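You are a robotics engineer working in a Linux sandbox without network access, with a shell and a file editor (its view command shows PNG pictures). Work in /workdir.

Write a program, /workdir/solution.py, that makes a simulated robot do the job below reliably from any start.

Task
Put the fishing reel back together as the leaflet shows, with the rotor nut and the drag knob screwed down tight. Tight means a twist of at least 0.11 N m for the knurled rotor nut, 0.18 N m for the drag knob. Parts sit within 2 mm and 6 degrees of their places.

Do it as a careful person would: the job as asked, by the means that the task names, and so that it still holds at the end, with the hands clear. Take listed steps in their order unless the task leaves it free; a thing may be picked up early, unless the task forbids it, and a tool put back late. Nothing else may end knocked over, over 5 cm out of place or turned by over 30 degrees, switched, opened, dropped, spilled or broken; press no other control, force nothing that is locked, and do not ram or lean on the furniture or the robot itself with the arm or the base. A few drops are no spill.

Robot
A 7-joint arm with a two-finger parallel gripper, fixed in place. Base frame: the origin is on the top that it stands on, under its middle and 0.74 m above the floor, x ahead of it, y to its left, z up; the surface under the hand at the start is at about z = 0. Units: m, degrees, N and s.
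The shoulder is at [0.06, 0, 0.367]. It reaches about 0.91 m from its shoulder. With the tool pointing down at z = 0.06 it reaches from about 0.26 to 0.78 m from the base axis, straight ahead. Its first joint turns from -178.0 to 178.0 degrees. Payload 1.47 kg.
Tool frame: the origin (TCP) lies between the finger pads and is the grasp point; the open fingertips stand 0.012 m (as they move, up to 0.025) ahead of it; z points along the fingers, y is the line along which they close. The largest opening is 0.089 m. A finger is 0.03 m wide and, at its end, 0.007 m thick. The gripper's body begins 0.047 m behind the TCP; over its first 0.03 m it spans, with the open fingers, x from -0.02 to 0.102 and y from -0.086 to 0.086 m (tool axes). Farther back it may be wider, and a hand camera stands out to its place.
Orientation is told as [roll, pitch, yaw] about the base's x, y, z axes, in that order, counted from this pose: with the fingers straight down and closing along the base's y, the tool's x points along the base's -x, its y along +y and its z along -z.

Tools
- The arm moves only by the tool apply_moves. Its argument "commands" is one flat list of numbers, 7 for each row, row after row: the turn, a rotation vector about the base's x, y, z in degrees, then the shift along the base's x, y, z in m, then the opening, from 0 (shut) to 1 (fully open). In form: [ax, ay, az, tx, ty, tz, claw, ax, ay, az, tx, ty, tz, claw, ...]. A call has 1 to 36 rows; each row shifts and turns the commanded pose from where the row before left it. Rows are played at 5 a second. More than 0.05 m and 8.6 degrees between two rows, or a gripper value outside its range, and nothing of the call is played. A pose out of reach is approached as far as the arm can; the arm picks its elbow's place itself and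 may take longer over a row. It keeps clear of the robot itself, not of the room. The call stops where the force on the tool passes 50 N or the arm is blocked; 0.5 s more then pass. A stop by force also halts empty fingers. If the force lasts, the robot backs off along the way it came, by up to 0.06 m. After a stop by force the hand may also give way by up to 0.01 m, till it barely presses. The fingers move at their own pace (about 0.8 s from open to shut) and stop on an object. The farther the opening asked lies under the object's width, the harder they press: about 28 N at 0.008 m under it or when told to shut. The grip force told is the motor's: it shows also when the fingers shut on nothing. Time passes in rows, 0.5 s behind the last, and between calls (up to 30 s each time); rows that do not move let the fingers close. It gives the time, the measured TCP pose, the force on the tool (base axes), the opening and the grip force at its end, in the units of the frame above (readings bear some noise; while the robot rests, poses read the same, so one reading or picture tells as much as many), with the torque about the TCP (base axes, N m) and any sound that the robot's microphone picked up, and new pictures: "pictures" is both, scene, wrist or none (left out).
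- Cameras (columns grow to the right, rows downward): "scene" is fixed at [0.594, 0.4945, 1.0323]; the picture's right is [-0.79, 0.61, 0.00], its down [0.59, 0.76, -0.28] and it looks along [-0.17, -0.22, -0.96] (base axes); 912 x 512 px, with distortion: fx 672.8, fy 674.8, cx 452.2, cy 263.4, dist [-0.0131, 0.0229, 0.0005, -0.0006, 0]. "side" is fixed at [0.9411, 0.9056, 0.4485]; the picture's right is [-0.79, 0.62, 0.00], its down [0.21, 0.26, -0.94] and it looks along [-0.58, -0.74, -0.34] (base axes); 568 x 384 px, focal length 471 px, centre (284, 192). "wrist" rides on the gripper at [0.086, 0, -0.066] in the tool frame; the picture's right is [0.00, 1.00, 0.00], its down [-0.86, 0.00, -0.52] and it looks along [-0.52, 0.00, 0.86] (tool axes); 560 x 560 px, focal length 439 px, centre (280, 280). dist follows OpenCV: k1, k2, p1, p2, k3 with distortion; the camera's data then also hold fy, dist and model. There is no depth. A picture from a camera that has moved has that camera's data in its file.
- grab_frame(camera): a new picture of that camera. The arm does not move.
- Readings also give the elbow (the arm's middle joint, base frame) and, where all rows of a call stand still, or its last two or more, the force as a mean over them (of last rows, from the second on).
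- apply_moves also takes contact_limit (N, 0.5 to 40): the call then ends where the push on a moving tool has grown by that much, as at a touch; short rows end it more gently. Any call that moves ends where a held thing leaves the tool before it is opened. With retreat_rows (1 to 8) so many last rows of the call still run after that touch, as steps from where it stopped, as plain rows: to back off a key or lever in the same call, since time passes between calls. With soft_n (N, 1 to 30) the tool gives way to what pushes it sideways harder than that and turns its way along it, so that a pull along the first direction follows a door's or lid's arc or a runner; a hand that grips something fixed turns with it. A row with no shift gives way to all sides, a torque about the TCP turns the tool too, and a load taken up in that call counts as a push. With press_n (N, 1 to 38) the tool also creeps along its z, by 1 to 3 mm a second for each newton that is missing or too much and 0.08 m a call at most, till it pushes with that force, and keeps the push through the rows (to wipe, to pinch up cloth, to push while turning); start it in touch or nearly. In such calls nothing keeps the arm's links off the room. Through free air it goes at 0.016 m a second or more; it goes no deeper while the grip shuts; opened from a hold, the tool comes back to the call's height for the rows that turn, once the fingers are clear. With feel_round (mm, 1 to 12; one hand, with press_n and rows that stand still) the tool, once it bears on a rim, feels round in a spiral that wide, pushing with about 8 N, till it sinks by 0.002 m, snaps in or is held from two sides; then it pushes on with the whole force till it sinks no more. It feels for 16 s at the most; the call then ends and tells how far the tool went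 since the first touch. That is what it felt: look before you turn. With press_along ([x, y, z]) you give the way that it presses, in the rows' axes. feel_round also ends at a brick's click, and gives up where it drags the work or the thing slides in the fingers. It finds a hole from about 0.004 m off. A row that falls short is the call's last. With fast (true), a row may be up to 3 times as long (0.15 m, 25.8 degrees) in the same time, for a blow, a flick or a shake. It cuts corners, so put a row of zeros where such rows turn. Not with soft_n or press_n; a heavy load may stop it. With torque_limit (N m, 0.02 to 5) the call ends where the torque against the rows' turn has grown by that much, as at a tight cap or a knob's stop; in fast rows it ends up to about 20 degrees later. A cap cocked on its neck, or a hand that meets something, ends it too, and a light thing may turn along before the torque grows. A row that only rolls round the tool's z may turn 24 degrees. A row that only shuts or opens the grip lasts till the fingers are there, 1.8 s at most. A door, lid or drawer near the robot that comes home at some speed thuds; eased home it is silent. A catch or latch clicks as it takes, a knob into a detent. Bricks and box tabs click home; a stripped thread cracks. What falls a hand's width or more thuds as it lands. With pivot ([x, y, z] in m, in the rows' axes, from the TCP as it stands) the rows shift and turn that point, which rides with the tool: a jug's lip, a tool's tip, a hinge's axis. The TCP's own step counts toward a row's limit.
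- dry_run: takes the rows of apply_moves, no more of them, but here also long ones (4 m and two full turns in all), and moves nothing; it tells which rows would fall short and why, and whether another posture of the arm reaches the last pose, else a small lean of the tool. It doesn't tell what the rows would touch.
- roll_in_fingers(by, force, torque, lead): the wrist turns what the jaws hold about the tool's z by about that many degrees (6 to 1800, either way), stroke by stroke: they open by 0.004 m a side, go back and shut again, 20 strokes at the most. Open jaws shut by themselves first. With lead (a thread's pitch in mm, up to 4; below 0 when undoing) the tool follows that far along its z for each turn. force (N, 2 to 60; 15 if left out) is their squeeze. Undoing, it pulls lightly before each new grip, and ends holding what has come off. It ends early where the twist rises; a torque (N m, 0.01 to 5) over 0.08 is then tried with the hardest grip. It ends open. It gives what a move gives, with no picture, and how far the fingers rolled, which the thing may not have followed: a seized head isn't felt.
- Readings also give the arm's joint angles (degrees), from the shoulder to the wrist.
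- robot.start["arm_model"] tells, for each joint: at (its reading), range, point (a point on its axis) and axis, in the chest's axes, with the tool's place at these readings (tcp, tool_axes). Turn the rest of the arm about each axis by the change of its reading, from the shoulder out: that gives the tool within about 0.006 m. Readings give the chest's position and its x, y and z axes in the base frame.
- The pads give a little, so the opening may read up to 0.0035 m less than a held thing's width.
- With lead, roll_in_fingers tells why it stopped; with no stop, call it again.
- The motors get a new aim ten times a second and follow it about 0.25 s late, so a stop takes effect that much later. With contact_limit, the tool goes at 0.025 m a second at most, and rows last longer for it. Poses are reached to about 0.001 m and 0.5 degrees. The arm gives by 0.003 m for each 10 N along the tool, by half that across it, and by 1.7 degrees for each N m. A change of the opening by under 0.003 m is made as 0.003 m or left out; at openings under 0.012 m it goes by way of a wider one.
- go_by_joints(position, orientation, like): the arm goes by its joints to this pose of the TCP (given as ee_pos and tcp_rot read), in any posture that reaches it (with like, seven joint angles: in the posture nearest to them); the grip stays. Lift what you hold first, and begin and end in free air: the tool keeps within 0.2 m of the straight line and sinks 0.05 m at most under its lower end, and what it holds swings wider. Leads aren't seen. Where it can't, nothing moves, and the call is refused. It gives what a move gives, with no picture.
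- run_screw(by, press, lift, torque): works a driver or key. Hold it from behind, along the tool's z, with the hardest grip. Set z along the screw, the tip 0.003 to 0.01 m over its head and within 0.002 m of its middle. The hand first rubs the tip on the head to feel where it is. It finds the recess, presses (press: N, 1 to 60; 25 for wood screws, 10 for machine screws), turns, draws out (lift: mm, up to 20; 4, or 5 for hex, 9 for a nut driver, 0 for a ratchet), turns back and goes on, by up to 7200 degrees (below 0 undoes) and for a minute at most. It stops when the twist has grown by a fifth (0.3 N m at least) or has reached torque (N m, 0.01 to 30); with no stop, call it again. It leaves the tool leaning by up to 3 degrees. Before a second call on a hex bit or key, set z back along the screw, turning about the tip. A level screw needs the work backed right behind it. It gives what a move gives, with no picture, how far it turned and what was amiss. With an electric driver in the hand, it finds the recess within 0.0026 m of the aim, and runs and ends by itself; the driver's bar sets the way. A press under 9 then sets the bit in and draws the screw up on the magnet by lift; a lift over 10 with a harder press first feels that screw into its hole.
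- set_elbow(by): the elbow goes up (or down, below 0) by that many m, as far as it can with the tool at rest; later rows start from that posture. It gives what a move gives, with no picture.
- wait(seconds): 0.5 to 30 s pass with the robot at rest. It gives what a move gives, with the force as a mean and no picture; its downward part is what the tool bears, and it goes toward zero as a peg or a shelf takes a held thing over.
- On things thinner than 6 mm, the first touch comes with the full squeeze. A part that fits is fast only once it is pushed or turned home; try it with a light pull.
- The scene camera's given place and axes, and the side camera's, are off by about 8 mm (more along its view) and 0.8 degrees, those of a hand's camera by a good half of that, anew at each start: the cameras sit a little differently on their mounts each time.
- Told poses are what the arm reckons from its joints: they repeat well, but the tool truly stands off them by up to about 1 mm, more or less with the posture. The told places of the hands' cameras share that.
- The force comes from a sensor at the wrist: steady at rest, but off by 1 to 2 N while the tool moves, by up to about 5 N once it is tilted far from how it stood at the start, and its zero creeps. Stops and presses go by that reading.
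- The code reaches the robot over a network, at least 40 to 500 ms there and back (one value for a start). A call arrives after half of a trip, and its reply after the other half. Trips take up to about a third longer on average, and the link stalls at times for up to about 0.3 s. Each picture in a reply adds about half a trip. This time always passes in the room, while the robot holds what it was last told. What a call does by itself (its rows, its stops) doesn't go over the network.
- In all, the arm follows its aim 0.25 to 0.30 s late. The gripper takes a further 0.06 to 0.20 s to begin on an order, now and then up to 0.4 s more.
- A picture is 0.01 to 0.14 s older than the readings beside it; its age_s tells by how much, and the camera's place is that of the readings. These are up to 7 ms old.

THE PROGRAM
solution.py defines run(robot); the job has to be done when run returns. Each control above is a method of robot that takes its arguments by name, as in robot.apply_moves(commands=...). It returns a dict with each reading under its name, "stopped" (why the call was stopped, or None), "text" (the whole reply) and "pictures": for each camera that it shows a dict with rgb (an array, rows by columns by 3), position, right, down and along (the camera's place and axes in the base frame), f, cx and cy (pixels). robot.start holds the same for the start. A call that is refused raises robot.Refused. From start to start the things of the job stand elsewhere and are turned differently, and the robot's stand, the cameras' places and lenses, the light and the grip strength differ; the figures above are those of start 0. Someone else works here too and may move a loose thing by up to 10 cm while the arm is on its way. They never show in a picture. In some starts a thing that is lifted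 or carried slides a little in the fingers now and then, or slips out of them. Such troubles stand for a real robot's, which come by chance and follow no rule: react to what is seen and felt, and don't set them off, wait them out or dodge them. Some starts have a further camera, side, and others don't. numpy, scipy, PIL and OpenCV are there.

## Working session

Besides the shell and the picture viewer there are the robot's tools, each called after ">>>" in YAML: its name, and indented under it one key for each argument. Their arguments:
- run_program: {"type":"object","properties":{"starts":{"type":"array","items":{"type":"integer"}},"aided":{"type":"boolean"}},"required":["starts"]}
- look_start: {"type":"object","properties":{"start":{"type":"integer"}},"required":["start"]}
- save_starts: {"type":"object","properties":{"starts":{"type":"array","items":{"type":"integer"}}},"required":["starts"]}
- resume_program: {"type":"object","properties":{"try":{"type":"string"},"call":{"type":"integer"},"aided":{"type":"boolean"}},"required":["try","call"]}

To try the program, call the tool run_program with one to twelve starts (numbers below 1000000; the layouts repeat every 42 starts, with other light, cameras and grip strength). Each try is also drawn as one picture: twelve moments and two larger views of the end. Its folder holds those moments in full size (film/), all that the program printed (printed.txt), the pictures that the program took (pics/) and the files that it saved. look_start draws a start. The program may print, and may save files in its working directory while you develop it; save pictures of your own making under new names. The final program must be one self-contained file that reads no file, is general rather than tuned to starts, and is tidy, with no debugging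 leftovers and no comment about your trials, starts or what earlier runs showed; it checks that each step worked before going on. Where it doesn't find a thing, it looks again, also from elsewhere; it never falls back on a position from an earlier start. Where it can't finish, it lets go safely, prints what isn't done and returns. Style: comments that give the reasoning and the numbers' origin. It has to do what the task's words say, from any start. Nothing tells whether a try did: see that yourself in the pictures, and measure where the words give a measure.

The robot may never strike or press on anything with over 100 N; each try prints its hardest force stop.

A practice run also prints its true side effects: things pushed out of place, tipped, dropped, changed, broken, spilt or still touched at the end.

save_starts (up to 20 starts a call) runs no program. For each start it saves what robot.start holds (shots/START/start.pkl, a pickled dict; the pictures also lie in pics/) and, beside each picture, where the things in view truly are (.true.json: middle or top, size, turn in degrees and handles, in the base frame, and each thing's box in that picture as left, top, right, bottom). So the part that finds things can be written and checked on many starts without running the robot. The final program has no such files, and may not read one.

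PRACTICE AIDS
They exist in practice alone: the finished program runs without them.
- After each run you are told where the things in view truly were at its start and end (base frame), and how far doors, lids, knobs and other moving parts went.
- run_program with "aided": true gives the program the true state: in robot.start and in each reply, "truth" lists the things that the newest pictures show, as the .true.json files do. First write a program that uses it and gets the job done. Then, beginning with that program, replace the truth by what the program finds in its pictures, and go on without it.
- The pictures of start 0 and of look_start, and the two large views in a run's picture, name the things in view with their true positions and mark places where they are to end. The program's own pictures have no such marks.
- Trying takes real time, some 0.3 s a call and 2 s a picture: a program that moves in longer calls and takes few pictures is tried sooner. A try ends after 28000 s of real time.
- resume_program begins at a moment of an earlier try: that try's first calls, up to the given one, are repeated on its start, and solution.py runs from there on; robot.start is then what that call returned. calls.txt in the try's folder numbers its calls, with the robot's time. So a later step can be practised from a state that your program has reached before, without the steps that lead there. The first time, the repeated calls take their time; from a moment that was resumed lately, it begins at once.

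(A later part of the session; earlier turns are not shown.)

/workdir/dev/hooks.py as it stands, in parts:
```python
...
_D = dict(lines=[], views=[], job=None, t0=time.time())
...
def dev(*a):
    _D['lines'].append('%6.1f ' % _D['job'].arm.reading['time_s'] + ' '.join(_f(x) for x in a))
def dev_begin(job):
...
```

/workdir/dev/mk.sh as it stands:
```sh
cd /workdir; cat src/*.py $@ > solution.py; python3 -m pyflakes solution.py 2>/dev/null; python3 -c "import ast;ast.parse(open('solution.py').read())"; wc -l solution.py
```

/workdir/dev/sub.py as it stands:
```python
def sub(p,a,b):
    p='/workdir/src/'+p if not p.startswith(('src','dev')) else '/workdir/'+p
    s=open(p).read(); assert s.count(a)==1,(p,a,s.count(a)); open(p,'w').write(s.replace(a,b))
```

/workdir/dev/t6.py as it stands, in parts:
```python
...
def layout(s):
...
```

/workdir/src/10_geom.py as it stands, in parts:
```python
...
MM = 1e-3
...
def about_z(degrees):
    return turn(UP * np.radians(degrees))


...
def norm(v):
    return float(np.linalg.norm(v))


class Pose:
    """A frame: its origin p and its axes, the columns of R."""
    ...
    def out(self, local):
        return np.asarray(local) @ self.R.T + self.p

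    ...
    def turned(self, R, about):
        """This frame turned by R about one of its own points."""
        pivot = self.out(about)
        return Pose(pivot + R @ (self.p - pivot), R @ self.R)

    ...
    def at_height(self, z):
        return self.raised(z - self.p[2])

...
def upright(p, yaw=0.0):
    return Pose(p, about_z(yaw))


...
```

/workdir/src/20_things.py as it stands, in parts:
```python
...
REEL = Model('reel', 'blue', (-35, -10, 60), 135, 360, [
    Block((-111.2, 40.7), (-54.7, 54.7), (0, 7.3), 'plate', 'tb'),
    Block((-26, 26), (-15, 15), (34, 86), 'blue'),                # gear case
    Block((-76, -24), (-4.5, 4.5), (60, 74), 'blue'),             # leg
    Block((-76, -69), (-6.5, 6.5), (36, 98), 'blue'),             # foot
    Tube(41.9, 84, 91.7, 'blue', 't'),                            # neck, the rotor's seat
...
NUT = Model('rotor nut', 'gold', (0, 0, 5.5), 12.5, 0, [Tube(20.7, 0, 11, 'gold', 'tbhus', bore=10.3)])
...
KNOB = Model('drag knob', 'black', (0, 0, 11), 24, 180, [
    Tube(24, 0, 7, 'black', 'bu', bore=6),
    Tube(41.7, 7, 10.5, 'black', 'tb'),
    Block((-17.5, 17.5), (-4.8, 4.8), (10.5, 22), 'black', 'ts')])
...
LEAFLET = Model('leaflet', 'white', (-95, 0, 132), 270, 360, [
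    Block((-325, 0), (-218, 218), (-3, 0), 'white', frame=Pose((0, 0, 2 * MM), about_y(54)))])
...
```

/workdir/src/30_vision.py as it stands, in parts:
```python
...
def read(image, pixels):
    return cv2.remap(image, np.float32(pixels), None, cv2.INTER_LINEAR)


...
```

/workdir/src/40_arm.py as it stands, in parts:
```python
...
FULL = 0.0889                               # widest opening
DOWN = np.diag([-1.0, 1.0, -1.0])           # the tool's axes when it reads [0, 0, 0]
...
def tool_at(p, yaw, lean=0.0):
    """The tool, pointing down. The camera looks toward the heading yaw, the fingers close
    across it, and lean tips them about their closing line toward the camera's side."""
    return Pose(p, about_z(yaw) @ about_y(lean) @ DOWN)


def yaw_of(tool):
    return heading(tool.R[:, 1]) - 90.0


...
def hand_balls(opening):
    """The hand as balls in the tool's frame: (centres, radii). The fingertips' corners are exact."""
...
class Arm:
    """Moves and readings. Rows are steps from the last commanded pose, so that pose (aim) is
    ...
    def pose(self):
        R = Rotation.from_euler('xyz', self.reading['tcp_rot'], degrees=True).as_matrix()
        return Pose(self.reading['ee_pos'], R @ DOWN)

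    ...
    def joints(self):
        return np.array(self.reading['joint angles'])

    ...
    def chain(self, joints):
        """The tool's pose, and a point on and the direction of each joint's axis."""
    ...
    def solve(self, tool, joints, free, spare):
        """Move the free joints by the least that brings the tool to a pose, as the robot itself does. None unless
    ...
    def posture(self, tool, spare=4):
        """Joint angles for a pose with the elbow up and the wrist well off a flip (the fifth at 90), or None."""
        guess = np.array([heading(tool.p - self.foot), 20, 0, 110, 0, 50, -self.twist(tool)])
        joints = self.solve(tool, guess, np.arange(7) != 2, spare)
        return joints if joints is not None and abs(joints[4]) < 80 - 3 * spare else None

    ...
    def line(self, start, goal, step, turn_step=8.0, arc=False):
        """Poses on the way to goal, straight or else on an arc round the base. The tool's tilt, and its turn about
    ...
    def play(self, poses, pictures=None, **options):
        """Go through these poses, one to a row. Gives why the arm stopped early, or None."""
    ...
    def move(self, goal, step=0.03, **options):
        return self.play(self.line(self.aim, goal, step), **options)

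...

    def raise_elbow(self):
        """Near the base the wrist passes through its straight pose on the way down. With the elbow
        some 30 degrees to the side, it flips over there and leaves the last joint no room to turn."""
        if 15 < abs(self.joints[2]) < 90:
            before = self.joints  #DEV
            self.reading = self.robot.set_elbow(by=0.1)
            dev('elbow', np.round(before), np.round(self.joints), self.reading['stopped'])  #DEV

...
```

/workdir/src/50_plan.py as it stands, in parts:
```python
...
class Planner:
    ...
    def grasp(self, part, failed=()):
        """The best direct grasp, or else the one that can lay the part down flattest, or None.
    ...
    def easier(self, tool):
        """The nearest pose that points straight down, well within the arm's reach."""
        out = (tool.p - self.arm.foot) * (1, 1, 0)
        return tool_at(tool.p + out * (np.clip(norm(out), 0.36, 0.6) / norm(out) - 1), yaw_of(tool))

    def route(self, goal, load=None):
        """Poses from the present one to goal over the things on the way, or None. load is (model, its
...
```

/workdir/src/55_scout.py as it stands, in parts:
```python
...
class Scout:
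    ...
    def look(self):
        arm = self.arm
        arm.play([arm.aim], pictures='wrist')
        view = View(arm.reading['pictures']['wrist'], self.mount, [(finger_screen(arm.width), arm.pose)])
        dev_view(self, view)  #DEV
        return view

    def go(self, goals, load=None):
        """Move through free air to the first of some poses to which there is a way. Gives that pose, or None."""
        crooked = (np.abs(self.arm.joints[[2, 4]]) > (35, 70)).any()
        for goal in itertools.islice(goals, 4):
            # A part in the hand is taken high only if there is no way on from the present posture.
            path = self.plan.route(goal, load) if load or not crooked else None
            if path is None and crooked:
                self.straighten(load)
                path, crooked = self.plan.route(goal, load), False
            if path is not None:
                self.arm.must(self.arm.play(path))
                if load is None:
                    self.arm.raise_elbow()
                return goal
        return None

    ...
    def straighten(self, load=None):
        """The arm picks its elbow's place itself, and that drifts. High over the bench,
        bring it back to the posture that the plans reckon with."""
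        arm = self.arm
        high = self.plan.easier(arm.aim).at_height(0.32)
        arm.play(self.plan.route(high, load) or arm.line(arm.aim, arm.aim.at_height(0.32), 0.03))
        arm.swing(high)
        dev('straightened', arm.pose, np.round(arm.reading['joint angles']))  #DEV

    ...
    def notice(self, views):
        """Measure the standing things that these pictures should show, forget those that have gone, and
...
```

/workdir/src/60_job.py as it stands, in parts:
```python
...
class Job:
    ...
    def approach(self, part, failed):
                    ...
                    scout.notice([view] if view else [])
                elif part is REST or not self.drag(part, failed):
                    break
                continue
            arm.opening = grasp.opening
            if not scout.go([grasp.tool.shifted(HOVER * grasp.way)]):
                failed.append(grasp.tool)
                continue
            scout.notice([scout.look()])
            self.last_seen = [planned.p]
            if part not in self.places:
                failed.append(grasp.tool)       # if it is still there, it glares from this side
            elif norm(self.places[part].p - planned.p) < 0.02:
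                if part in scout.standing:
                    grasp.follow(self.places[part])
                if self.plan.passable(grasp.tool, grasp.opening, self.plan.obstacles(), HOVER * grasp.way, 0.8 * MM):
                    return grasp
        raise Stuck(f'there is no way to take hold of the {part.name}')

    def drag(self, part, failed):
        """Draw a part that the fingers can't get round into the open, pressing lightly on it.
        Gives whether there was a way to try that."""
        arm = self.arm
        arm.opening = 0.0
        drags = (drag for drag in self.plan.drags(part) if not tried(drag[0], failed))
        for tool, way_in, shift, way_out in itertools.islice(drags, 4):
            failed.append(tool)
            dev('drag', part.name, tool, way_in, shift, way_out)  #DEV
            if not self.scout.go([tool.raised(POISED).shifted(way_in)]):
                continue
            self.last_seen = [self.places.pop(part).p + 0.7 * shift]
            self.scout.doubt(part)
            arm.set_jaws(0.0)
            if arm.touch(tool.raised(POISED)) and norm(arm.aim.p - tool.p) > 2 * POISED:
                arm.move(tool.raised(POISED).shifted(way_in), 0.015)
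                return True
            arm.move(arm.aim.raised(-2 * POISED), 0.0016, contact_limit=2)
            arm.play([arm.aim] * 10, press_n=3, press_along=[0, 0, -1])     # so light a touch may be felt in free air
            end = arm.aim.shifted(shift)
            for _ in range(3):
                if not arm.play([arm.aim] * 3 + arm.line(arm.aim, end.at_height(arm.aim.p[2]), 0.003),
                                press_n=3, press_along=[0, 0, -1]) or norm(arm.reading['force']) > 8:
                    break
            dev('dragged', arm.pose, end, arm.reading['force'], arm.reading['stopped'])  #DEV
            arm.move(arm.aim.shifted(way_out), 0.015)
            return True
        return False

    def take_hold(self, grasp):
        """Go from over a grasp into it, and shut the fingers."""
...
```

>>> run_program:
  starts: [202,244,328,219,220,221,222,223,224,225,226,227]

```text
start 202: the program ran to its end; ended at 775 s after 361 calls; force stops 0; side effects: none; picture: runs/046_start202/film.png
truly, at the start (base frame, m): reel rotor middle [0.308, 0.443, 0.021], turned -163.0 degrees; click gear middle [0.522, 0.256, 0.004], turned 82.0 degrees; reel spool middle [0.125, 0.284, 0.023], turned 87.0 degrees; fiber drag washer middle [0.567, 0.451, 0.02], turned -167.0 degrees; steel drag washer middle [0.617, 0.463, 0.02], turned -167.0 degrees; knurled rotor nut middle [0.165, 0.206, 0.006], turned 54.0 degrees; drag knob middle [0.377, 0.114, 0.011], turned -51.0 degrees
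truly, at the end (base frame, m): reel rotor middle [0.344, 0.279, 0.113], turned -136.0 degrees; click gear middle [0.349, 0.273, 0.12], turned -107.0 degrees; reel spool middle [0.35, 0.273, 0.124], turned -152.0 degrees; fiber drag washer middle [0.35, 0.273, 0.136], turned -55.0 degrees; steel drag washer middle [0.35, 0.273, 0.139], turned -50.0 degrees; knurled rotor nut middle [0.35, 0.273, 0.11], turned 99.0 degrees; drag knob middle [0.35, 0.273, 0.152], turned 165.0 degrees; leaflet middle [0.473, -0.05, 0.133], turned -128.0 degrees; washer rest middle [0.592, 0.457, 0.009], turned -167.0 degrees

start 244: the program ran to its end; ended at 667 s after 317 calls; force stops 0; side effects: none; picture: runs/046_start244/film.png
truly, at the start (base frame, m): reel rotor middle [0.308, 0.443, 0.021], turned -163.0 degrees; click gear middle [0.522, 0.256, 0.004], turned 82.0 degrees; reel spool middle [0.125, 0.284, 0.023], turned 87.0 degrees; fiber drag washer middle [0.567, 0.451, 0.02], turned -167.0 degrees; steel drag washer middle [0.617, 0.463, 0.02], turned -167.0 degrees; knurled rotor nut middle [0.165, 0.206, 0.006], turned 54.0 degrees; drag knob middle [0.377, 0.114, 0.011], turned -51.0 degrees; leaflet middle [0.473, -0.05, 0.133], turned -128.0 degrees
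truly, at the end (base frame, m): reel rotor middle [0.344, 0.279, 0.113], turned -136.0 degrees; click gear middle [0.35, 0.273, 0.12], turned -105.0 degrees; reel spool middle [0.35, 0.273, 0.124], turned -145.0 degrees; fiber drag washer middle [0.35, 0.274, 0.136], turned -48.0 degrees; steel drag washer middle [0.35, 0.274, 0.139], turned -49.0 degrees; knurled rotor nut middle [0.35, 0.273, 0.11], turned 99.0 degrees; drag knob middle [0.35, 0.273, 0.152], turned 150.0 degrees; leaflet middle [0.473, -0.05, 0.133], turned -128.0 degrees; washer rest middle [0.592, 0.457, 0.009], turned -167.0 degrees
Trying again: stopped in row 16: the held thing left the tool; the commanded pose is now the measured one.
Trying again: the fingers missed the spool.

start 328: the program ran to its end; ended at 711 s after 292 calls; force stops 0; side effects: none; picture: runs/046_start328/film.png
truly, at the start (base frame, m): reel rotor middle [0.308, 0.443, 0.021], turned -163.0 degrees; click gear middle [0.522, 0.256, 0.004], turned 82.0 degrees; reel spool middle [0.125, 0.284, 0.023], turned 87.0 degrees; fiber drag washer middle [0.566, 0.451, 0.02], turned -167.0 degrees; steel drag washer middle [0.617, 0.463, 0.02], turned -167.0 degrees; knurled rotor nut middle [0.165, 0.206, 0.006], turned 54.0 degrees; drag knob middle [0.377, 0.114, 0.011], turned -50.0 degrees
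truly, at the end (base frame, m): reel rotor middle [0.344, 0.279, 0.113], turned -136.0 degrees; click gear middle [0.35, 0.273, 0.12], turned -107.0 degrees; reel spool middle [0.35, 0.273, 0.124], turned -152.0 degrees; fiber drag washer middle [0.35, 0.273, 0.136], turned -48.0 degrees; steel drag washer middle [0.349, 0.273, 0.139], turned -53.0 degrees; knurled rotor nut middle [0.35, 0.273, 0.11], turned 99.0 degrees; drag knob middle [0.35, 0.273, 0.152], turned 167.0 degrees; leaflet middle [0.473, -0.05, 0.133], turned -128.0 degrees; washer rest middle [0.592, 0.457, 0.009], turned -167.0 degrees

start 219: the program ran to its end; ended at 675 s after 304 calls; force stops 0; side effects: none; picture: runs/046_start219/film.png
truly, at the start (base frame, m): reel rotor middle [0.627, 0.372, 0.021], turned -68.0 degrees; click gear middle [0.553, 0.181, 0.004], turned 133.0 degrees; reel spool middle [0.515, 0.278, 0.023], turned 154.0 degrees; fiber drag washer middle [0.688, 0.249, 0.02], turned 169.0 degrees; steel drag washer middle [0.739, 0.239, 0.02], turned 169.0 degrees; knurled rotor nut middle [0.316, 0.079, 0.006], turned 64.0 degrees; drag knob middle [0.307, 0.223, 0.011], turned 173.0 degrees; leaflet middle [0.376, -0.138, 0.133], turned -148.0 degrees
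truly, at the end (base frame, m): reel rotor middle [0.416, 0.173, 0.113], turned -166.0 degrees; click gear middle [0.418, 0.165, 0.12], turned -52.0 degrees; reel spool middle [0.418, 0.165, 0.124], turned -48.0 degrees; fiber drag washer middle [0.418, 0.165, 0.136], turned -60.0 degrees; steel drag washer middle [0.418, 0.165, 0.139], turned -59.0 degrees; knurled rotor nut middle [0.418, 0.165, 0.11], turned 79.0 degrees; drag knob middle [0.418, 0.165, 0.152], turned 0.0 degrees; leaflet middle [0.376, -0.138, 0.133], turned -148.0 degrees; washer rest middle [0.713, 0.244, 0.009], turned 169.0 degrees
Trying again: the fingers missed the rotor.

start 220: the program ran to its end; ended at 682 s after 318 calls; force stops 0; side effects: none; picture: runs/046_start220/film.png
truly, at the start (base frame, m): reel rotor middle [0.235, 0.15, 0.021], turned -84.0 degrees; click gear middle [0.106, 0.466, 0.004], turned 11.0 degrees; reel spool middle [0.025, 0.417, 0.023], turned 131.0 degrees; fiber drag washer middle [0.094, 0.344, 0.02], turned 121.0 degrees; steel drag washer middle [0.121, 0.299, 0.02], turned 121.0 degrees; knurled rotor nut middle [0.058, 0.651, 0.006], turned 40.0 degrees; drag knob middle [0.154, 0.637, 0.011], turned 152.0 degrees; washer rest middle [0.108, 0.322, 0.009], turned 121.0 degrees; leaflet middle [-0.179, 0.538, 0.133], turned 98.0 degrees
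truly, at the end (base frame, m): reel rotor middle [0.078, 0.559, 0.113], turned 102.0 degrees; click gear middle [0.07, 0.557, 0.12], turned -157.0 degrees; reel spool middle [0.07, 0.557, 0.124], turned -73.0 degrees; fiber drag washer middle [0.07, 0.557, 0.136], turned -25.0 degrees; steel drag washer middle [0.07, 0.557, 0.139], turned -46.0 degrees; knurled rotor nut middle [0.07, 0.557, 0.11], turned 82.0 degrees; drag knob middle [0.07, 0.557, 0.152], turned 2.0 degrees; leaflet middle [-0.179, 0.538, 0.133], turned 98.0 degrees; washer rest middle [0.108, 0.322, 0.009], turned 121.0 degrees
Trying again: the fingers missed the rotor.

start 221: the program ran to its end; ended at 851 s after 361 calls; force stops 0; side effects: none; picture: runs/046_start221/film.png
truly, at the start (base frame, m): reel rotor middle [0.608, 0.186, 0.021], turned -58.0 degrees; click gear middle [0.347, -0.058, 0.004], turned -25.0 degrees; reel spool middle [0.574, 0.068, 0.023], turned 69.0 degrees; fiber drag washer middle [0.267, 0.05, 0.02], turned 16.0 degrees; steel drag washer middle [0.217, 0.036, 0.02], turned 16.0 degrees; knurled rotor nut middle [0.636, 0.102, 0.006], turned 149.0 degrees; drag knob middle [0.661, 0.352, 0.011], turned -77.0 degrees; leaflet middle [0.32, 0.356, 0.133], turned 30.0 degrees
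truly, at the end (base frame, m): reel rotor middle [0.498, 0.158, 0.113], turned 39.0 degrees; click gear middle [0.493, 0.164, 0.12], turned 149.0 degrees; reel spool middle [0.493, 0.164, 0.124], turned -121.0 degrees; fiber drag washer middle [0.493, 0.164, 0.136], turned -110.0 degrees; steel drag washer middle [0.493, 0.164, 0.139], turned -117.0 degrees; knurled rotor nut middle [0.493, 0.164, 0.11], turned 159.0 degrees; drag knob middle [0.493, 0.164, 0.152], turned -142.0 degrees; leaflet middle [0.32, 0.356, 0.133], turned 30.0 degrees; washer rest middle [0.242, 0.043, 0.009], turned 16.0 degrees
Trying again: stopped in row 15: the held thing left the tool; the commanded pose is now the measured one.
Trying again: stopped in row 12: the held thing left the tool; the commanded pose is now the measured one.
Trying again: stopped in row 11: the held thing left the tool; the commanded pose is now the measured one.

start 222: the program ran to its end; ended at 601 s after 292 calls; force stops 0; side effects: none; picture: runs/046_start222/film.png
truly, at the start (base frame, m): reel rotor middle [0.289, -0.145, 0.021], turned -6.0 degrees; click gear middle [0.622, -0.153, 0.004], turned 55.0 degrees; reel spool middle [0.446, 0.074, 0.023], turned -140.0 degrees; fiber drag washer middle [0.689, -0.208, 0.02], turned -173.0 degrees; steel drag washer middle [0.74, -0.202, 0.02], turned -173.0 degrees; knurled rotor nut middle [0.459, -0.04, 0.006], turned 4.0 degrees; drag knob middle [0.28, 0.002, 0.011], turned 80.0 degrees
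truly, at the end (base frame, m): reel rotor middle [0.487, -0.134, 0.113], turned 148.0 degrees; click gear middle [0.482, -0.141, 0.12], turned -147.0 degrees; reel spool middle [0.482, -0.142, 0.124], turned -12.0 degrees; fiber drag washer middle [0.482, -0.142, 0.136], turned 53.0 degrees; steel drag washer middle [0.482, -0.141, 0.139], turned 32.0 degrees; knurled rotor nut middle [0.483, -0.142, 0.11], turned -4.0 degrees; drag knob middle [0.483, -0.142, 0.152], turned -103.0 degrees; washer rest middle [0.714, -0.205, 0.009], turned -173.0 degrees; leaflet middle [0.262, -0.368, 0.133], turned 148.0 degrees

start 223: the program ran to its end; ended at 623 s after 305 calls; force stops 0; side effects: none; picture: runs/046_start223/film.png
truly, at the start (base frame, m): reel rotor middle [0.368, 0.204, 0.021], turned 38.0 degrees; click gear middle [0.533, 0.144, 0.004], turned 28.0 degrees; reel spool middle [0.531, 0.621, 0.023], turned 68.0 degrees; fiber drag washer middle [0.325, 0.122, 0.02], turned 36.0 degrees; steel drag washer middle [0.283, 0.092, 0.02], turned 36.0 degrees; knurled rotor nut middle [0.476, 0.15, 0.006], turned 49.0 degrees; drag knob middle [0.62, 0.308, 0.011], turned -60.0 degrees; leaflet middle [0.262, 0.606, 0.133], turned 49.0 degrees; washer rest middle [0.304, 0.107, 0.009], turned 36.0 degrees
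truly, at the end (base frame, m): reel rotor middle [0.457, 0.304, 0.113], turned 52.0 degrees; click gear middle [0.45, 0.309, 0.12], turned -146.0 degrees; reel spool middle [0.45, 0.309, 0.124], turned -150.0 degrees; fiber drag washer middle [0.449, 0.309, 0.136], turned -96.0 degrees; steel drag washer middle [0.45, 0.309, 0.139], turned -87.0 degrees; knurled rotor nut middle [0.45, 0.309, 0.11], turned 71.0 degrees; drag knob middle [0.45, 0.309, 0.152], turned 143.0 degrees; washer rest middle [0.304, 0.107, 0.009], turned 36.0 degrees; leaflet middle [0.262, 0.606, 0.133], turned 49.0 degrees

start 224: the program ran to its end; ended at 674 s after 298 calls; force stops 0; side effects: none; picture: runs/046_start224/film.png
truly, at the start (base frame, m): reel rotor middle [0.608, -0.008, 0.021], turned -46.0 degrees; click gear middle [0.487, 0.018, 0.004], turned -74.0 degrees; reel spool middle [0.811, 0.018, 0.023], turned 174.0 degrees; fiber drag washer middle [0.304, 0.139, 0.02], turned 25.0 degrees; steel drag washer middle [0.256, 0.118, 0.02], turned 25.0 degrees; knurled rotor nut middle [0.7, 0.171, 0.006], turned 111.0 degrees; drag knob middle [0.753, 0.17, 0.011], turned 9.0 degrees
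truly, at the end (base frame, m): reel rotor middle [0.531, 0.124, 0.113], turned 0.0 degrees; click gear middle [0.53, 0.133, 0.12], turned 103.0 degrees; reel spool middle [0.53, 0.133, 0.124], turned -14.0 degrees; fiber drag washer middle [0.531, 0.132, 0.136], turned 102.0 degrees; steel drag washer middle [0.53, 0.132, 0.139], turned 109.0 degrees; knurled rotor nut middle [0.53, 0.132, 0.11], turned 110.0 degrees; drag knob middle [0.53, 0.132, 0.152], turned -150.0 degrees; leaflet middle [0.545, 0.379, 0.133], turned -14.0 degrees; washer rest middle [0.28, 0.129, 0.009], turned 25.0 degrees

start 225: the program ran to its end; ended at 678 s after 313 calls; force stops 0; side effects: none; picture: runs/046_start225/film.png
truly, at the start (base frame, m): reel rotor middle [0.284, -0.631, 0.021], turned 121.0 degrees; click gear middle [0.14, -0.371, 0.004], turned -165.0 degrees; reel spool middle [0.224, -0.265, 0.023], turned 107.0 degrees; fiber drag washer middle [0.194, -0.7, 0.02], turned 113.0 degrees; steel drag washer middle [0.214, -0.748, 0.02], turned 113.0 degrees; knurled rotor nut middle [0.185, -0.365, 0.006], turned 114.0 degrees; drag knob middle [0.365, -0.34, 0.011], turned -67.0 degrees; leaflet middle [-0.023, -0.479, 0.133], turned 108.0 degrees
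truly, at the end (base frame, m): reel rotor middle [0.244, -0.464, 0.113], turned 104.0 degrees; click gear middle [0.236, -0.466, 0.12], turned -20.0 degrees; reel spool middle [0.236, -0.466, 0.124], turned -112.0 degrees; fiber drag washer middle [0.236, -0.466, 0.136], turned -27.0 degrees; steel drag washer middle [0.235, -0.467, 0.139], turned -30.0 degrees; knurled rotor nut middle [0.236, -0.466, 0.11], turned 127.0 degrees; drag knob middle [0.236, -0.466, 0.152], turned 105.0 degrees; leaflet middle [-0.023, -0.479, 0.133], turned 108.0 degrees; washer rest middle [0.204, -0.723, 0.009], turned 113.0 degrees
Trying again: stopped in row 9: the held thing left the tool; the commanded pose is now the measured one.

start 226: the program ran to its end; ended at 622 s after 299 calls; force stops 0; side effects: none; picture: runs/046_start226/film.png
truly, at the start (base frame, m): reel rotor middle [0.617, 0.055, 0.021], turned -123.0 degrees; click gear middle [0.693, 0.158, 0.004], turned 142.0 degrees; reel spool middle [0.234, 0.095, 0.023], turned -164.0 degrees; fiber drag washer middle [0.773, 0.246, 0.02], turned -172.0 degrees; steel drag washer middle [0.825, 0.253, 0.02], turned -172.0 degrees; knurled rotor nut middle [0.626, 0.149, 0.006], turned -1.0 degrees; drag knob middle [0.455, 0.224, 0.011], turned 12.0 degrees
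truly, at the end (base frame, m): reel rotor middle [0.502, 0.111, 0.113], turned 178.0 degrees; click gear middle [0.501, 0.102, 0.12], turned -61.0 degrees; reel spool middle [0.502, 0.103, 0.124], turned -20.0 degrees; fiber drag washer middle [0.502, 0.103, 0.136], turned -76.0 degrees; steel drag washer middle [0.501, 0.103, 0.139], turned -13.0 degrees; knurled rotor nut middle [0.502, 0.103, 0.11], turned -9.0 degrees; drag knob middle [0.502, 0.103, 0.152], turned -166.0 degrees; leaflet middle [0.58, -0.19, 0.133], turned -168.0 degrees; washer rest middle [0.764, 0.237, 0.009], turned -172.0 degrees

start 227: the program ran to its end; ended at 425 s after 171 calls; force stops 0; side effects: none; picture: runs/046_start227/film.png
truly, at the start (base frame, m): reel rotor middle [0.337, 0.043, 0.021], turned 106.0 degrees; click gear middle [0.733, 0.104, 0.004], turned 134.0 degrees; reel spool middle [0.386, 0.223, 0.023], turned 134.0 degrees; fiber drag washer middle [0.714, 0.271, 0.02], turned 172.0 degrees; steel drag washer middle [0.765, 0.264, 0.02], turned 172.0 degrees; knurled rotor nut middle [0.593, 0.202, 0.006], turned -17.0 degrees; drag knob middle [0.264, -0.091, 0.011], turned 0.0 degrees
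truly, at the end (base frame, m): reel rotor middle [0.478, 0.085, 0.113], turned -168.0 degrees; click gear middle [0.479, 0.076, 0.121], turned 125.0 degrees; reel spool middle [0.48, 0.076, 0.124], turned 113.0 degrees; fiber drag washer middle [0.48, 0.076, 0.136], turned 121.0 degrees; steel drag washer middle [0.48, 0.076, 0.139], turned 125.0 degrees; knurled rotor nut middle [0.479, 0.076, 0.11], turned -10.0 degrees; drag knob middle [0.324, -0.115, 0.011], turned -16.0 degrees; leaflet middle [0.647, -0.179, 0.133], turned -153.0 degrees; oil can middle [0.077, -0.36, 0.093], turned -79.0 degrees
Trying again: the drag knob cannot be brought to the shaft as it is held.
Stopped: there is no room to put the drag knob down. Not done: drag knob.
```

```bash
cd /workdir; cut -c1-330 runs/046_start227/log.txt | sed -n '/on shaft steel/,$p'; echo; grep -h ' elbow \[' runs/046_*/log.txt | awk '{print $5,$6,$8,"->",$12,$13,$15}' | tr '\n' ';' | cut -c1-1500; echo; grep -c straightened runs/046_*/log.txt | tr '\n' ' '; grep -e ===== -e ' held [rd]' runs/046_start202/log.txt
```

```text
 366.7 on shaft steel washer [0.84 0.78 0.45 0.46 0.29] 0.6335 0.8424 <480.1 75.8 137.6 y-63.6>
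 366.7 ===== drag knob
 366.7 plan drag knob <265.0 -90.4 -0.0 y-1.5> <272.6 -92.6 25.8 y-196.5 lean 0.0> 0 [-0 -0 1] True False
 374.0 elbow [-5 -24 -26 176 -23 28 7] [-5 -23 -26 176 -23 28 7] None
 374.8 LOOK 26 <271.8 -92.1 135.5 y-196.0 lean 0.4> [-5 -23 -26 176 -23 28 7]
 374.8 notice drag knob 0.8681 <264.6 -91.1 0.0 y-1.0>
 381.5 down drag knob None <271.9 -92.0 25.8 y-196.0 lean 0.4> <272.3 -93.3 25.8 y-196.5 lean 0.0> [-0.8 0.3 0.4]
 383.0 gripped 0.0405 27.9 [-0.7 0.2 0.1]
 391.5 straightened <301.1 -105.9 319.8 y-206.1 lean 0.2> [-116 37 118 132 146 -71 -134]
 391.5 !!! TROUBLE the drag knob cannot be brought to the shaft as it is held <301.1 -105.9 319.8 y-206.1 lean 0.2> 0.0405
   TEXT time_s: 391.5 | ee_pos: [0.3011, -0.1059, 0.3198] | tcp_rot: [0.0, -0.2, 153.9] | force: [-1.0, 0.1, 0.2] | torque: [-0.02, -0.16, 0.01] | gripper_width: 0.0405 | gripper_force: 27.7 | joint angles: [-115.5, 36.8, 118.2, 131.8, 146.3, -71.2, -133.5] | elbow: [0.0352, -0.1599, 0.6172] | chest position: [-0.0001, -0.0001, 
 397.5 straightened <330.9 -118.8 319.7 y-211.0 lean 0.1> [-106 36 109 126 144 -72 -129]
 397.5 !!! GIVE UP there is no room to put the drag knob down
 424.9 END real 677.3 cpu 52.5
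NoneType: None

35 175 28 -> 12 176 26;28 165 28 -> 28 165 29;17 66 61 -> 17 66 61;18 60 58 -> 18 60 57;16 142 40 -> 16 142 40;27 86 52 -> 18 86 51;-44 169 27 -> -25 169 25;-31 143 40 -> -31 143 40;17 157 25 -> 17 157 25;-37 174 33 -> -31 175 32;-38 161 60 -> -20 161 60;-21 169 41 -> -21 169 41;-50 164 26 -> -50 164 26;23 152 22 -> 23 152 22;31 66 62 -> 10 67 58;17 98 45 -> 17 98 45;-26 114 44 -> -12 114 42;-41 168 30 -> -27 169 28;-21 132 42 -> -21 132 42;16 144 30 -> 16 144 30;-34 150 28 -> -34 150 28;-24 134 32 -> -24 134 32;-17 121 45 -> -17 121 45;16 67 42 -> 16 67 42;20 174 30 -> 20 174 30;-17 138 30 -> -17 138 30;-23 176 32 -> -23 176 32;-24 69 61 -> -14 70 59;-18 146 28 -> -19 146 28;-24 140 47 -> -24 140 47;-34 149 27 -> -34 149 27;-36 153 28 -> -36 153 28;-20 67 44 -> -20 67 44;16 172 40 -> 16 172 40;30 70 43 -> 26 71 42;39 72 38 -> 4 70 43;-23 103 45 -> -12 103 44;-16 136 41 -> -16 136 41;-26 176 28 -> -26 176 28;31 175 28 -> 6 176 26;-19 142 46 -> -19 142 46;-20 151 26 -> -20 151 26;-20 156 28 -> -20 156 28;-16 168 18 -> -16 168 18;-42 156 25 -> -42 156 25;-30 142 40 -> -30 142 40;34 175 28 -> 15 176 26;30 165 28 -> 30 165 28;19 66 61 -> 2 67 60;-19 157 25 -> -19 157 25;

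runs/046_start202/log.txt:0 runs/046_start219/log.txt:1 runs/046_start220/log.txt:1 runs/046_start221/log.txt:2 runs/046_start222/log.txt:1 runs/046_start223/log.txt:2 runs/046_start224/log.txt:1 runs/046_start225/log.txt:2 runs/046_start226/log.txt:1 runs/046_start227/log.txt:3 runs/046_start244/log.txt:0 runs/046_start328/log.txt:0   33.3 ===== rotor
  87.2 ===== rotor nut
 341.6 held rotor nut 0.1925 0.1036
 346.0 ===== click gear
 379.5 ===== spool
 416.6 ===== fibre washer
 450.3 ===== steel washer
 484.0 ===== drag knob
 768.2 held drag knob 0.6546 0.1398
```

```bash
cd /workdir && cat > /tmp/e.py <<'EOF'
exec(open('dev/sub.py').read())
s=open('src/40_arm.py').read()
i=s.index("    def raise_elbow(self):")
s=s[:i]+'''    def by_joints(self, tool, like):
        """Go to a pose by the joints, in the posture nearest to like. Where the robot finds no way, nothing moves."""
        angles = Rotation.from_matrix(tool.R @ DOWN).as_euler('xyz', degrees=True)
        try:
            self.reading = self.robot.go_by_joints(position=tool.p.tolist(), orientation=angles.tolist(),
                                                   like=like.tolist())
        except self.robot.Refused:
            dev('by joints REFUSED', tool, np.round(like))  #DEV
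            return
        self.aim = tool if norm(self.pose.p - tool.p) < 3 * MM else self.pose
        dev('by joints', tool, self.pose, np.round(like), np.round(self.joints), self.reading['stopped'])  #DEV

    def swing(self, goal):
        """Go to a pose by the joints, into the posture with the elbow up. An elbow that stands
        far out to the side comes up in stages, else the hand would dip on the way."""
        start, end, origin = self.joints, self.posture(goal), self.aim
        count = 0 if end is None else 1 + int(abs(start[2]) // (20 if goal is origin else 40))
        for stage in range(1, count + 1):
            like, via = start + (end - start) * stage / count, goal
            if stage < count and goal is not origin:
                via = tool_at(origin.p + (goal.p - origin.p) * stage / count, yaw_of(self.chain(like)[0]))
            self.by_joints(via, like)

    def unflip(self):
        """Turn a wrist that has flipped over back again. The hand swings out along the forearm and hardly sinks."""
        start = self.joints
        change = np.r_[np.zeros(4), -180 * np.sign(start[4]), -2 * start[5], -180 * np.sign(start[6])]
        for like in start + np.linspace(0.25, 1, 4)[:, None] * change:
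            self.by_joints(self.chain(like)[0], like)
'''
open('src/40_arm.py','w').write(s)
sub('55_scout.py', """                if load is None:
                    self.arm.raise_elbow()
""", "")
sub('55_scout.py', """        high = self.plan.easier(arm.aim).at_height(0.32)
        arm.play(self.plan.route(high, load) or arm.line(arm.aim, arm.aim.at_height(0.32), 0.03))
        arm.swing(high)
""", """        for _ in range(3):
            high = arm.aim.at_height(0.32)
            stopped = arm.play(self.plan.route(self.plan.easier(high), load) or arm.line(arm.aim, high, 0.03))
            if not stopped or abs(arm.joints[6]) < 170:
                break
            arm.move(arm.aim.turned(about_z(30 * np.sign(arm.joints[6])), (0, 0, 0)))      # off the last joint's end
        if abs(arm.joints[4]) > 90:
            arm.unflip()
        arm.swing(self.plan.easier(high))
""")
sub('60_job.py', """            scout.notice([scout.look()])
            self.last_seen = [planned.p]
""", """            if arm.posture(grasp.tool)[5] < 10 and abs(arm.joints[2]) > 8:
                # Near the base the wrist goes through its straight pose, and flips there unless the elbow is right up.
                arm.swing(arm.aim)
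            scout.notice([scout.look()])
            self.last_seen = [planned.p]
""")
EOF
python3 /tmp/e.py; cat > dev/lab5.py <<'EOF'

def run(robot):
    job = Job(robot); dev_begin(job); arm = job.arm
    try:
        nut = arm.pose.p[1] > 0
        reel = upright((.3496, .273, 0), 134) if nut else upright((.479, .076, 0), 101)
        job.places.update({REEL: reel, LEAFLET: reel @ Pose((-.22, 0, 0))})
        dev('start', arm.pose, arm.joints, arm.width)
        if arm.pose.p[2] > 0.12:
            arm.opening = arm.width; arm.swing(arm.aim)
            for z in (0.08, 0.03, 0.08, 0.137):
                arm.move(arm.aim.at_height(z), 0.005); dev('z', arm.pose, arm.joints)
        else:
            arm.opening = arm.width - 0.012
            job.scout.straighten((NUT if nut else KNOB, Pose((0, 0, 0.026), DOWN)))
            dev('end', arm.pose, arm.joints, arm.width)
    finally:
        print('\n'.join(_D['lines']))
EOF
sh dev/mk.sh dev/hooks.py dev/lab5.py; awk '$2>373 && $2<392' runs/046_start227/calls.txt | tr '\n' ';'; python3 - <<'EOF'
exec(open('/workdir/dev/t6.py').read().split("if __name__")[0])
a,P,pl=layout(34)
for j0 in ([37,-24,34,175,28,29,43],[37,-25,-56,168,-11,49,41]):
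    j0=np.array(j0,float); t=a.chain(j0)[0]; e=a.posture(t); n=1+int(abs(j0[2])//20); last=j0
    for k in range(1,n+1):
        j=a.solve(t,j0+(e-j0)*k/n,1,-1); print((a.chain((j+last)/2)[0].p-t.p)*1000); last=j
for j0 in ([-116,37,118,132,146,-71,-134],[164,35,-128,137,-151,-69,155]):
    s=np.array(j0,float); c=np.r_[np.zeros(4),-180*np.sign(s[4]),-2*s[5],-180*np.sign(s[6])]
    for k in np.linspace(0,1,9):
        t=a.chain(s+k*c)[0]; C,R=hand_balls(FULL); print((t.p*1000).round(), round(180-t.tilt), ((t.out(C)[:,2]-R).min()*1000).round(), end='; ')
    print()
EOF
```

```text
1987 solution.py
153 374.0 s set_elbow;154 374.8 s apply_moves;155 376.1 s apply_moves;156 381.5 s apply_moves;157 383.0 s apply_moves;158 385.5 s apply_moves;159 390.5 s apply_moves;160 391.5 s go_by_joints;[0.3925 0.3512 0.8748]
[0.2714 0.336  0.7011]
[ 0.9481 -0.9479  1.3836]
[ 0.7359 -0.7784  0.9563]
[ 0.5184 -0.4244  0.6949]
[ 301. -109.  318.] 0 306.0; [ 412. -167.  324.] 26 301.0; [ 517. -185.  377.] 49 340.0; [ 590. -149.  443.] 65 397.0; [617. -75. 485.] 71 436.0; [600.   3. 481.] 65 430.0; [552.  44. 432.] 49 384.0; [494.  24. 365.] 27 330.0; [443. -57. 319.] 0 307.0; 
[176. 202. 319.] 0 307.0; [225. 317. 325.] 26 305.0; [294. 395. 375.] 48 351.0; [373. 413. 438.] 63 405.0; [441. 375. 478.] 69 440.0; [476. 306. 473.] 63 432.0; [465. 245. 427.] 48 385.0; [408. 223. 363.] 26 330.0; [320. 252. 319.] 0 307.0; 
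```

>>> resume_program:
  try: "041_start202"
  call: 33

```text
start 202: the program ran to its end; ended at 114 s after 11 calls; force stops 0; side effects: reel nut is still touched; picture: runs/047_start202/film.png
truly, at the start (base frame, m): reel rotor middle [0.308, 0.443, 0.021], turned -163.0 degrees; click gear middle [0.522, 0.256, 0.004], turned 82.0 degrees; reel spool middle [0.125, 0.284, 0.023], turned 87.0 degrees; fiber drag washer middle [0.567, 0.451, 0.02], turned -167.0 degrees; steel drag washer middle [0.617, 0.463, 0.02], turned -167.0 degrees; knurled rotor nut middle [0.165, 0.206, 0.006], turned 54.0 degrees; drag knob middle [0.377, 0.114, 0.011], turned -51.0 degrees
truly, at the end (base frame, m): reel rotor middle [0.344, 0.279, 0.113], turned -136.0 degrees; click gear middle [0.522, 0.256, 0.004], turned 82.0 degrees; reel spool middle [0.125, 0.284, 0.023], turned 87.0 degrees; fiber drag washer middle [0.567, 0.451, 0.02], turned -167.0 degrees; steel drag washer middle [0.617, 0.463, 0.02], turned -167.0 degrees; knurled rotor nut middle [0.166, 0.202, 0.299], turned 84.0 degrees; drag knob middle [0.377, 0.114, 0.011], turned -51.0 degrees
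 105.8 start <173.2 205.8 81.6 y-179.8 lean 0.0> [118.7 36 -72.4 156.7 -105.7 -35.6 158.9] 0.0209
 112.1 by joints REFUSED <287.3 401.1 376.7 y-132.4 lean 48.1> [164 35 -128 136 -106 -35 125]
 112.1 by joints REFUSED <434.6 383.7 480.0 y-156.3 lean 69.3> [164 35 -128 136 -61 0 80]
 112.1 by joints REFUSED <461.2 253.8 428.9 y-173.4 lean 48.2> [164 35 -128 136 -16 35 35]
 112.1 by joints REFUSED <315.6 258.7 320.7 y-150.1 lean 0.0> [164 35 -128 136 29 69 -10]
 112.1 by joints REFUSED <188.4 233.8 320.0 y-138.0 lean 0.0> [139 21 -96 137 -113 -36 135]
 112.1 by joints REFUSED <203.4 261.1 320.0 y-148.0 lean 0.0> [113 7 -64 138 -75 -4 101]
 112.1 by joints REFUSED <218.4 288.3 320.0 y-160.4 lean 0.0> [87 -7 -32 138 -38 29 66]
 112.1 by joints REFUSED <233.3 315.6 320.0 y-149.8 lean 0.0> [61 -21 0 139 0 62 31]
 112.1 straightened <173.1 206.0 320.5 y-150.0 lean 0.1> [164 35 -128 136 -151 -69 170]
 112.1 end <173.1 206.0 320.5 y-150.0 lean 0.1> [164.5 35 -127.5 136.5 -150.9 -69.3 170.3] 0.0209
```

>>> resume_program:
  try: "041_start202"
  call: 29

```text
start 202: the program ran to its end; ended at 110 s after 6 calls; force stops 0; side effects: none; picture: runs/048_start202/film.png
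truly, at the start (base frame, m): reel rotor middle [0.308, 0.443, 0.021], turned -163.0 degrees; click gear middle [0.522, 0.256, 0.004], turned 82.0 degrees; reel spool middle [0.125, 0.284, 0.023], turned 87.0 degrees; fiber drag washer middle [0.567, 0.451, 0.02], turned -167.0 degrees; steel drag washer middle [0.617, 0.463, 0.02], turned -167.0 degrees; knurled rotor nut middle [0.165, 0.206, 0.006], turned 54.0 degrees; drag knob middle [0.377, 0.114, 0.011], turned -51.0 degrees
truly, at the end (base frame, m): reel rotor middle [0.344, 0.279, 0.113], turned -136.0 degrees; click gear middle [0.522, 0.256, 0.004], turned 82.0 degrees; reel spool middle [0.125, 0.284, 0.023], turned 87.0 degrees; fiber drag washer middle [0.567, 0.451, 0.02], turned -167.0 degrees; steel drag washer middle [0.617, 0.463, 0.02], turned -167.0 degrees; knurled rotor nut middle [0.165, 0.206, 0.006], turned 54.0 degrees; drag knob middle [0.377, 0.114, 0.011], turned -51.0 degrees; leaflet middle [0.473, -0.05, 0.133], turned -128.0 degrees
  94.6 start <172.8 206.0 137.4 y-179.8 lean 0.1> [36.9 -24.3 33.8 174.9 28.4 28.7 42.7] 0.0305
  96.0 by joints <172.8 206.0 137.4 y-179.8 lean 0.1> <173.0 206.1 137.5 y-179.8 lean 0.1> [49 -23 17 175 14 27 52] [49 -22 17 176 14 27 52] None
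  97.3 by joints <172.8 206.0 137.4 y-179.8 lean 0.1> <172.8 206.0 137.3 y-179.8 lean 0.1> [61 -22 0 176 -0 26 61] [59 -22 4 176 3 26 59] None
 100.5 z <172.8 206.2 80.4 y-179.8 lean 0.1> [56.6 -0.7 5 175.1 0.6 5.6 60.7]
 103.5 z <172.8 205.6 30.3 y-179.8 lean 0.1> [62.5 18.7 -2.4 171.5 -4.4 -10.2 64.3]
 106.5 z <172.7 206.0 79.8 y-179.8 lean 0.0> [57.3 -0.5 4.1 175.2 0.5 5.4 60.8]
 109.7 z <172.4 205.7 137.1 y-179.8 lean 0.1> [58.5 -21.9 4 176 3.5 25.9 58.9]
```

```bash
cd /workdir && cat > /tmp/e.py <<'EOF'
exec(open('dev/sub.py').read())
sub('55_scout.py', """        if abs(arm.joints[4]) > 90:
            arm.unflip()
""", """        if abs(arm.joints[4]) > 90:
            high = self.plan.easier(high.turned(about_z(arm.joints[6] / 3), (0, 0, 0)))
            arm.move(high)
            arm.unflip()
""")
sub('40_arm.py', """        except self.robot.Refused:
            dev('by joints REFUSED', tool, np.round(like))  #DEV
""", """        except self.robot.Refused:
            dev('by joints REFUSED', tool, np.round(like), traceback.format_exc()[-70:])  #DEV
""")
EOF
python3 /tmp/e.py; sh dev/mk.sh dev/hooks.py dev/lab5.py
```

```text
1989 solution.py
```

>>> resume_program:
  try: "041_start202"
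  call: 33

```text
start 202: the program ran to its end; ended at 118 s after 11 calls; force stops 0; side effects: reel nut is still touched; picture: runs/049_start202/film.png
truly, at the start (base frame, m): reel rotor middle [0.308, 0.443, 0.021], turned -163.0 degrees; click gear middle [0.522, 0.256, 0.004], turned 82.0 degrees; reel spool middle [0.125, 0.284, 0.023], turned 87.0 degrees; fiber drag washer middle [0.567, 0.451, 0.02], turned -167.0 degrees; steel drag washer middle [0.617, 0.463, 0.02], turned -167.0 degrees; knurled rotor nut middle [0.165, 0.206, 0.006], turned 54.0 degrees; drag knob middle [0.377, 0.114, 0.011], turned -51.0 degrees
truly, at the end (base frame, m): reel rotor middle [0.344, 0.279, 0.113], turned -136.0 degrees; click gear middle [0.522, 0.256, 0.004], turned 82.0 degrees; reel spool middle [0.125, 0.284, 0.023], turned 87.0 degrees; fiber drag washer middle [0.567, 0.451, 0.02], turned -167.0 degrees; steel drag washer middle [0.617, 0.463, 0.02], turned -167.0 degrees; knurled rotor nut middle [0.316, 0.537, 0.356], turned 156.0 degrees; drag knob middle [0.377, 0.114, 0.011], turned -51.0 degrees
 105.8 start <173.2 205.8 81.6 y-179.8 lean 0.0> [118.7 36 -72.4 156.7 -105.7 -35.6 158.9] 0.0209
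 116.7 by joints <306.6 528.7 375.5 y-88.7 lean 48.0> <306.3 529.2 375.9 y-88.3 lean 48.0> [124 26 -82 110 -106 -34 80] [124 26 -82 110 -107 -34 80] None
 116.7 by joints REFUSED <454.4 540.7 477.4 y-121.1 lean 68.8> [124 26 -82 110 -61 0 35] Refused(got["refused"])
Refused: it found no way there; nothing moved

 116.7 by joints REFUSED <505.8 419.5 426.2 y-115.8 lean 47.7> [124 26 -82 110 -16 34 -10] Refused(got["refused"])
Refused: it found no way there; nothing moved

 116.7 by joints REFUSED <362.6 395.6 319.4 y-93.2 lean 0.3> [124 26 -82 110 29 69 -55] Refused(got["refused"])
Refused: it found no way there; nothing moved

 116.7 by joints REFUSED <282.2 457.7 357.0 y-112.3 lean 0.0> [103 11 -55 119 -71 -2 45] Refused(got["refused"])
Refused: it found no way there; nothing moved

 116.7 by joints REFUSED <257.8 386.6 338.5 y-113.0 lean 0.0> [82 -5 -27 129 -36 30 10] Refused(got["refused"])
Refused: it found no way there; nothing moved

 116.7 by joints REFUSED <233.4 315.6 320.0 y-93.1 lean 0.0> [61 -21 0 139 0 62 -26] Refused(got["refused"])
Refused: it found no way there; nothing moved

 116.7 straightened <306.3 529.2 375.9 y-88.3 lean 48.0> [124 26 -82 110 -107 -34 80]
 116.7 end <306.3 529.2 375.9 y-88.3 lean 48.0> [124.3 26.2 -82.1 109.8 -107 -34.2 80.1] 0.0209
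```

>>> resume_program:
  try: "046_start227"
  call: 158

```text
start 227: the program ran to its end; ended at 393 s after 8 calls; force stops 0; side effects: reel knob is still touched; picture: runs/050_start227/film.png
truly, at the start (base frame, m): reel rotor middle [0.337, 0.043, 0.021], turned 106.0 degrees; click gear middle [0.733, 0.104, 0.004], turned 134.0 degrees; reel spool middle [0.386, 0.223, 0.023], turned 134.0 degrees; fiber drag washer middle [0.714, 0.271, 0.02], turned 172.0 degrees; steel drag washer middle [0.765, 0.264, 0.02], turned 172.0 degrees; knurled rotor nut middle [0.593, 0.202, 0.006], turned -17.0 degrees; drag knob middle [0.264, -0.091, 0.011], turned 0.0 degrees
truly, at the end (base frame, m): reel rotor middle [0.478, 0.085, 0.113], turned -168.0 degrees; click gear middle [0.479, 0.076, 0.121], turned 125.0 degrees; reel spool middle [0.48, 0.076, 0.124], turned 113.0 degrees; fiber drag washer middle [0.48, 0.076, 0.136], turned 121.0 degrees; steel drag washer middle [0.48, 0.076, 0.139], turned 125.0 degrees; knurled rotor nut middle [0.479, 0.076, 0.11], turned -10.0 degrees; drag knob middle [0.578, -0.277, 0.359], turned -74.0 degrees; leaflet middle [0.647, -0.179, 0.133], turned -153.0 degrees
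 385.5 start <271.5 -91.8 81.1 y-196.0 lean 0.4> [-71.5 26 62.7 154.7 118.3 -26.2 -116.1] 0.0405
 392.5 by joints <568.0 -278.6 372.8 y-247.2 lean 47.2> <568.6 -277.9 372.5 y-247.3 lean 47.0> [-85 23 78 110 110 -34 -69] [-84 23 77 109 111 -34 -70] None
 392.5 by joints REFUSED <697.2 -207.4 470.6 y-218.7 lean 67.3> [-85 23 78 110 65 0 -24] Refused(got["refused"])
Refused: it found no way there; nothing moved

 392.5 by joints REFUSED <672.9 -80.5 421.3 y-227.0 lean 46.7> [-85 23 78 110 20 34 21] Refused(got["refused"])
Refused: it found no way there; nothing moved

 392.5 by joints REFUSED <542.4 -138.4 318.4 y-244.1 lean 0.4> [-85 23 78 110 -25 67 66] Refused(got["refused"])
Refused: it found no way there; nothing moved

 392.5 by joints REFUSED <479.1 -210.9 346.4 y-219.0 lean 0.0> [-54 1 39 124 56 14 -15] Refused(got["refused"])
Refused: it found no way there; nothing moved

 392.5 by joints REFUSED <390.2 -143.2 320.0 y-244.0 lean 0.0> [-23 -21 0 139 0 62 41] Refused(got["refused"])
Refused: it found no way there; nothing moved

 392.5 straightened <568.6 -277.9 372.5 y-247.3 lean 47.0> [-84 23 77 109 111 -34 -70]
 392.5 end <568.6 -277.9 372.5 y-247.3 lean 47.0> [-84.1 22.9 77.1 109 111.1 -33.6 -69.6] 0.0405
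```

```bash
cd /workdir && cat >> dev/lab5.py <<'EOF'

def unflip(self):
    start = self.joints
    ways = [np.r_[start[:4], w] for w in ((start[4] / 2, -30, start[6] / 2), (0, -30, 0), (0, 20, 0), (0, 60, 0))]
    for like in ways:
        if self.pose.p[1] > 0:
            self.by_joints(self.chain(like)[0], like)
        else:
            now = self.joints; like = np.r_[now[:4], like[4:]]
            s = self.play([self.chain(j)[0] for j in np.linspace(now, like, 20)[1:]])
            dev('rows', s, self.pose, np.round(like), np.round(self.joints))
Arm.unflip = unflip
EOF
sh dev/mk.sh dev/hooks.py dev/lab5.py
```

```text
2001 solution.py
```

>>> resume_program:
  try: "041_start202"
  call: 33

```text
start 202: the program ran to its end; ended at 128 s after 11 calls; force stops 0; side effects: reel nut is still touched; picture: runs/051_start202/film.png
truly, at the start (base frame, m): reel rotor middle [0.308, 0.443, 0.021], turned -163.0 degrees; click gear middle [0.522, 0.256, 0.004], turned 82.0 degrees; reel spool middle [0.125, 0.284, 0.023], turned 87.0 degrees; fiber drag washer middle [0.567, 0.451, 0.02], turned -167.0 degrees; steel drag washer middle [0.617, 0.463, 0.02], turned -167.0 degrees; knurled rotor nut middle [0.165, 0.206, 0.006], turned 54.0 degrees; drag knob middle [0.377, 0.114, 0.011], turned -51.0 degrees
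truly, at the end (base frame, m): reel rotor middle [0.344, 0.279, 0.113], turned -136.0 degrees; click gear middle [0.522, 0.256, 0.004], turned 82.0 degrees; reel spool middle [0.125, 0.284, 0.023], turned 87.0 degrees; fiber drag washer middle [0.567, 0.451, 0.02], turned -167.0 degrees; steel drag washer middle [0.617, 0.463, 0.02], turned -167.0 degrees; knurled rotor nut middle [0.233, 0.308, 0.298], turned 141.0 degrees; drag knob middle [0.377, 0.114, 0.011], turned -51.0 degrees
 105.8 start <173.2 205.8 81.6 y-179.8 lean 0.0> [118.7 36 -72.4 156.7 -105.7 -35.6 158.9] 0.0209
 117.2 by joints <328.3 589.0 457.4 y-102.8 lean 64.6> <328.5 588.9 457.5 y-102.6 lean 64.4> [124 27 -82 110 -76 -30 62] [123 23 -78 110 -77 -26 60] None
 119.7 by joints <442.1 550.6 655.9 y146.3 tilt 84.5> <441.8 550.5 655.7 y146.2 tilt 84.6> [124 27 -82 110 0 -30 0] [124 26 -82 110 1 -30 -1] None
 121.8 by joints <503.7 474.3 460.9 y-137.3 lean 51.7> <504.2 474.1 460.8 y-137.0 lean 51.5> [124 27 -82 110 0 20 0] [124 26 -82 110 -1 20 0] None
 123.5 by joints <446.1 347.1 352.6 y-137.3 lean 27.3> <446.2 346.7 352.4 y-137.1 lean 27.1> [124 27 -82 110 0 60 0] [123 26 -81 110 -2 60 1] None
 125.2 by joints <375.2 336.6 341.8 y-122.4 lean 0.0> <374.8 336.3 342.2 y-122.5 lean 0.2> [103 10 -54 119 -1 61 -8] [102 -4 -53 117 -4 65 -8] None
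 126.9 by joints <304.3 326.1 330.9 y-107.9 lean 0.0> <304.0 326.3 330.8 y-107.9 lean 0.1> [82 -5 -27 129 -0 61 -17] [78 -13 -23 129 -6 63 -14] None
 128.3 by joints <233.3 315.6 320.0 y-93.0 lean 0.0> <233.3 315.9 319.5 y-93.2 lean 0.1> [61 -21 0 139 0 62 -26] [62 -21 -0 139 -0 62 -26] None
 128.3 straightened <233.3 315.9 319.5 y-93.2 lean 0.1> [62 -21 -0 139 -0 62 -26]
 128.3 end <233.3 315.9 319.5 y-93.2 lean 0.1> [61.6 -20.7 -0.3 138.9 -0.1 61.8 -25.5] 0.0209
```

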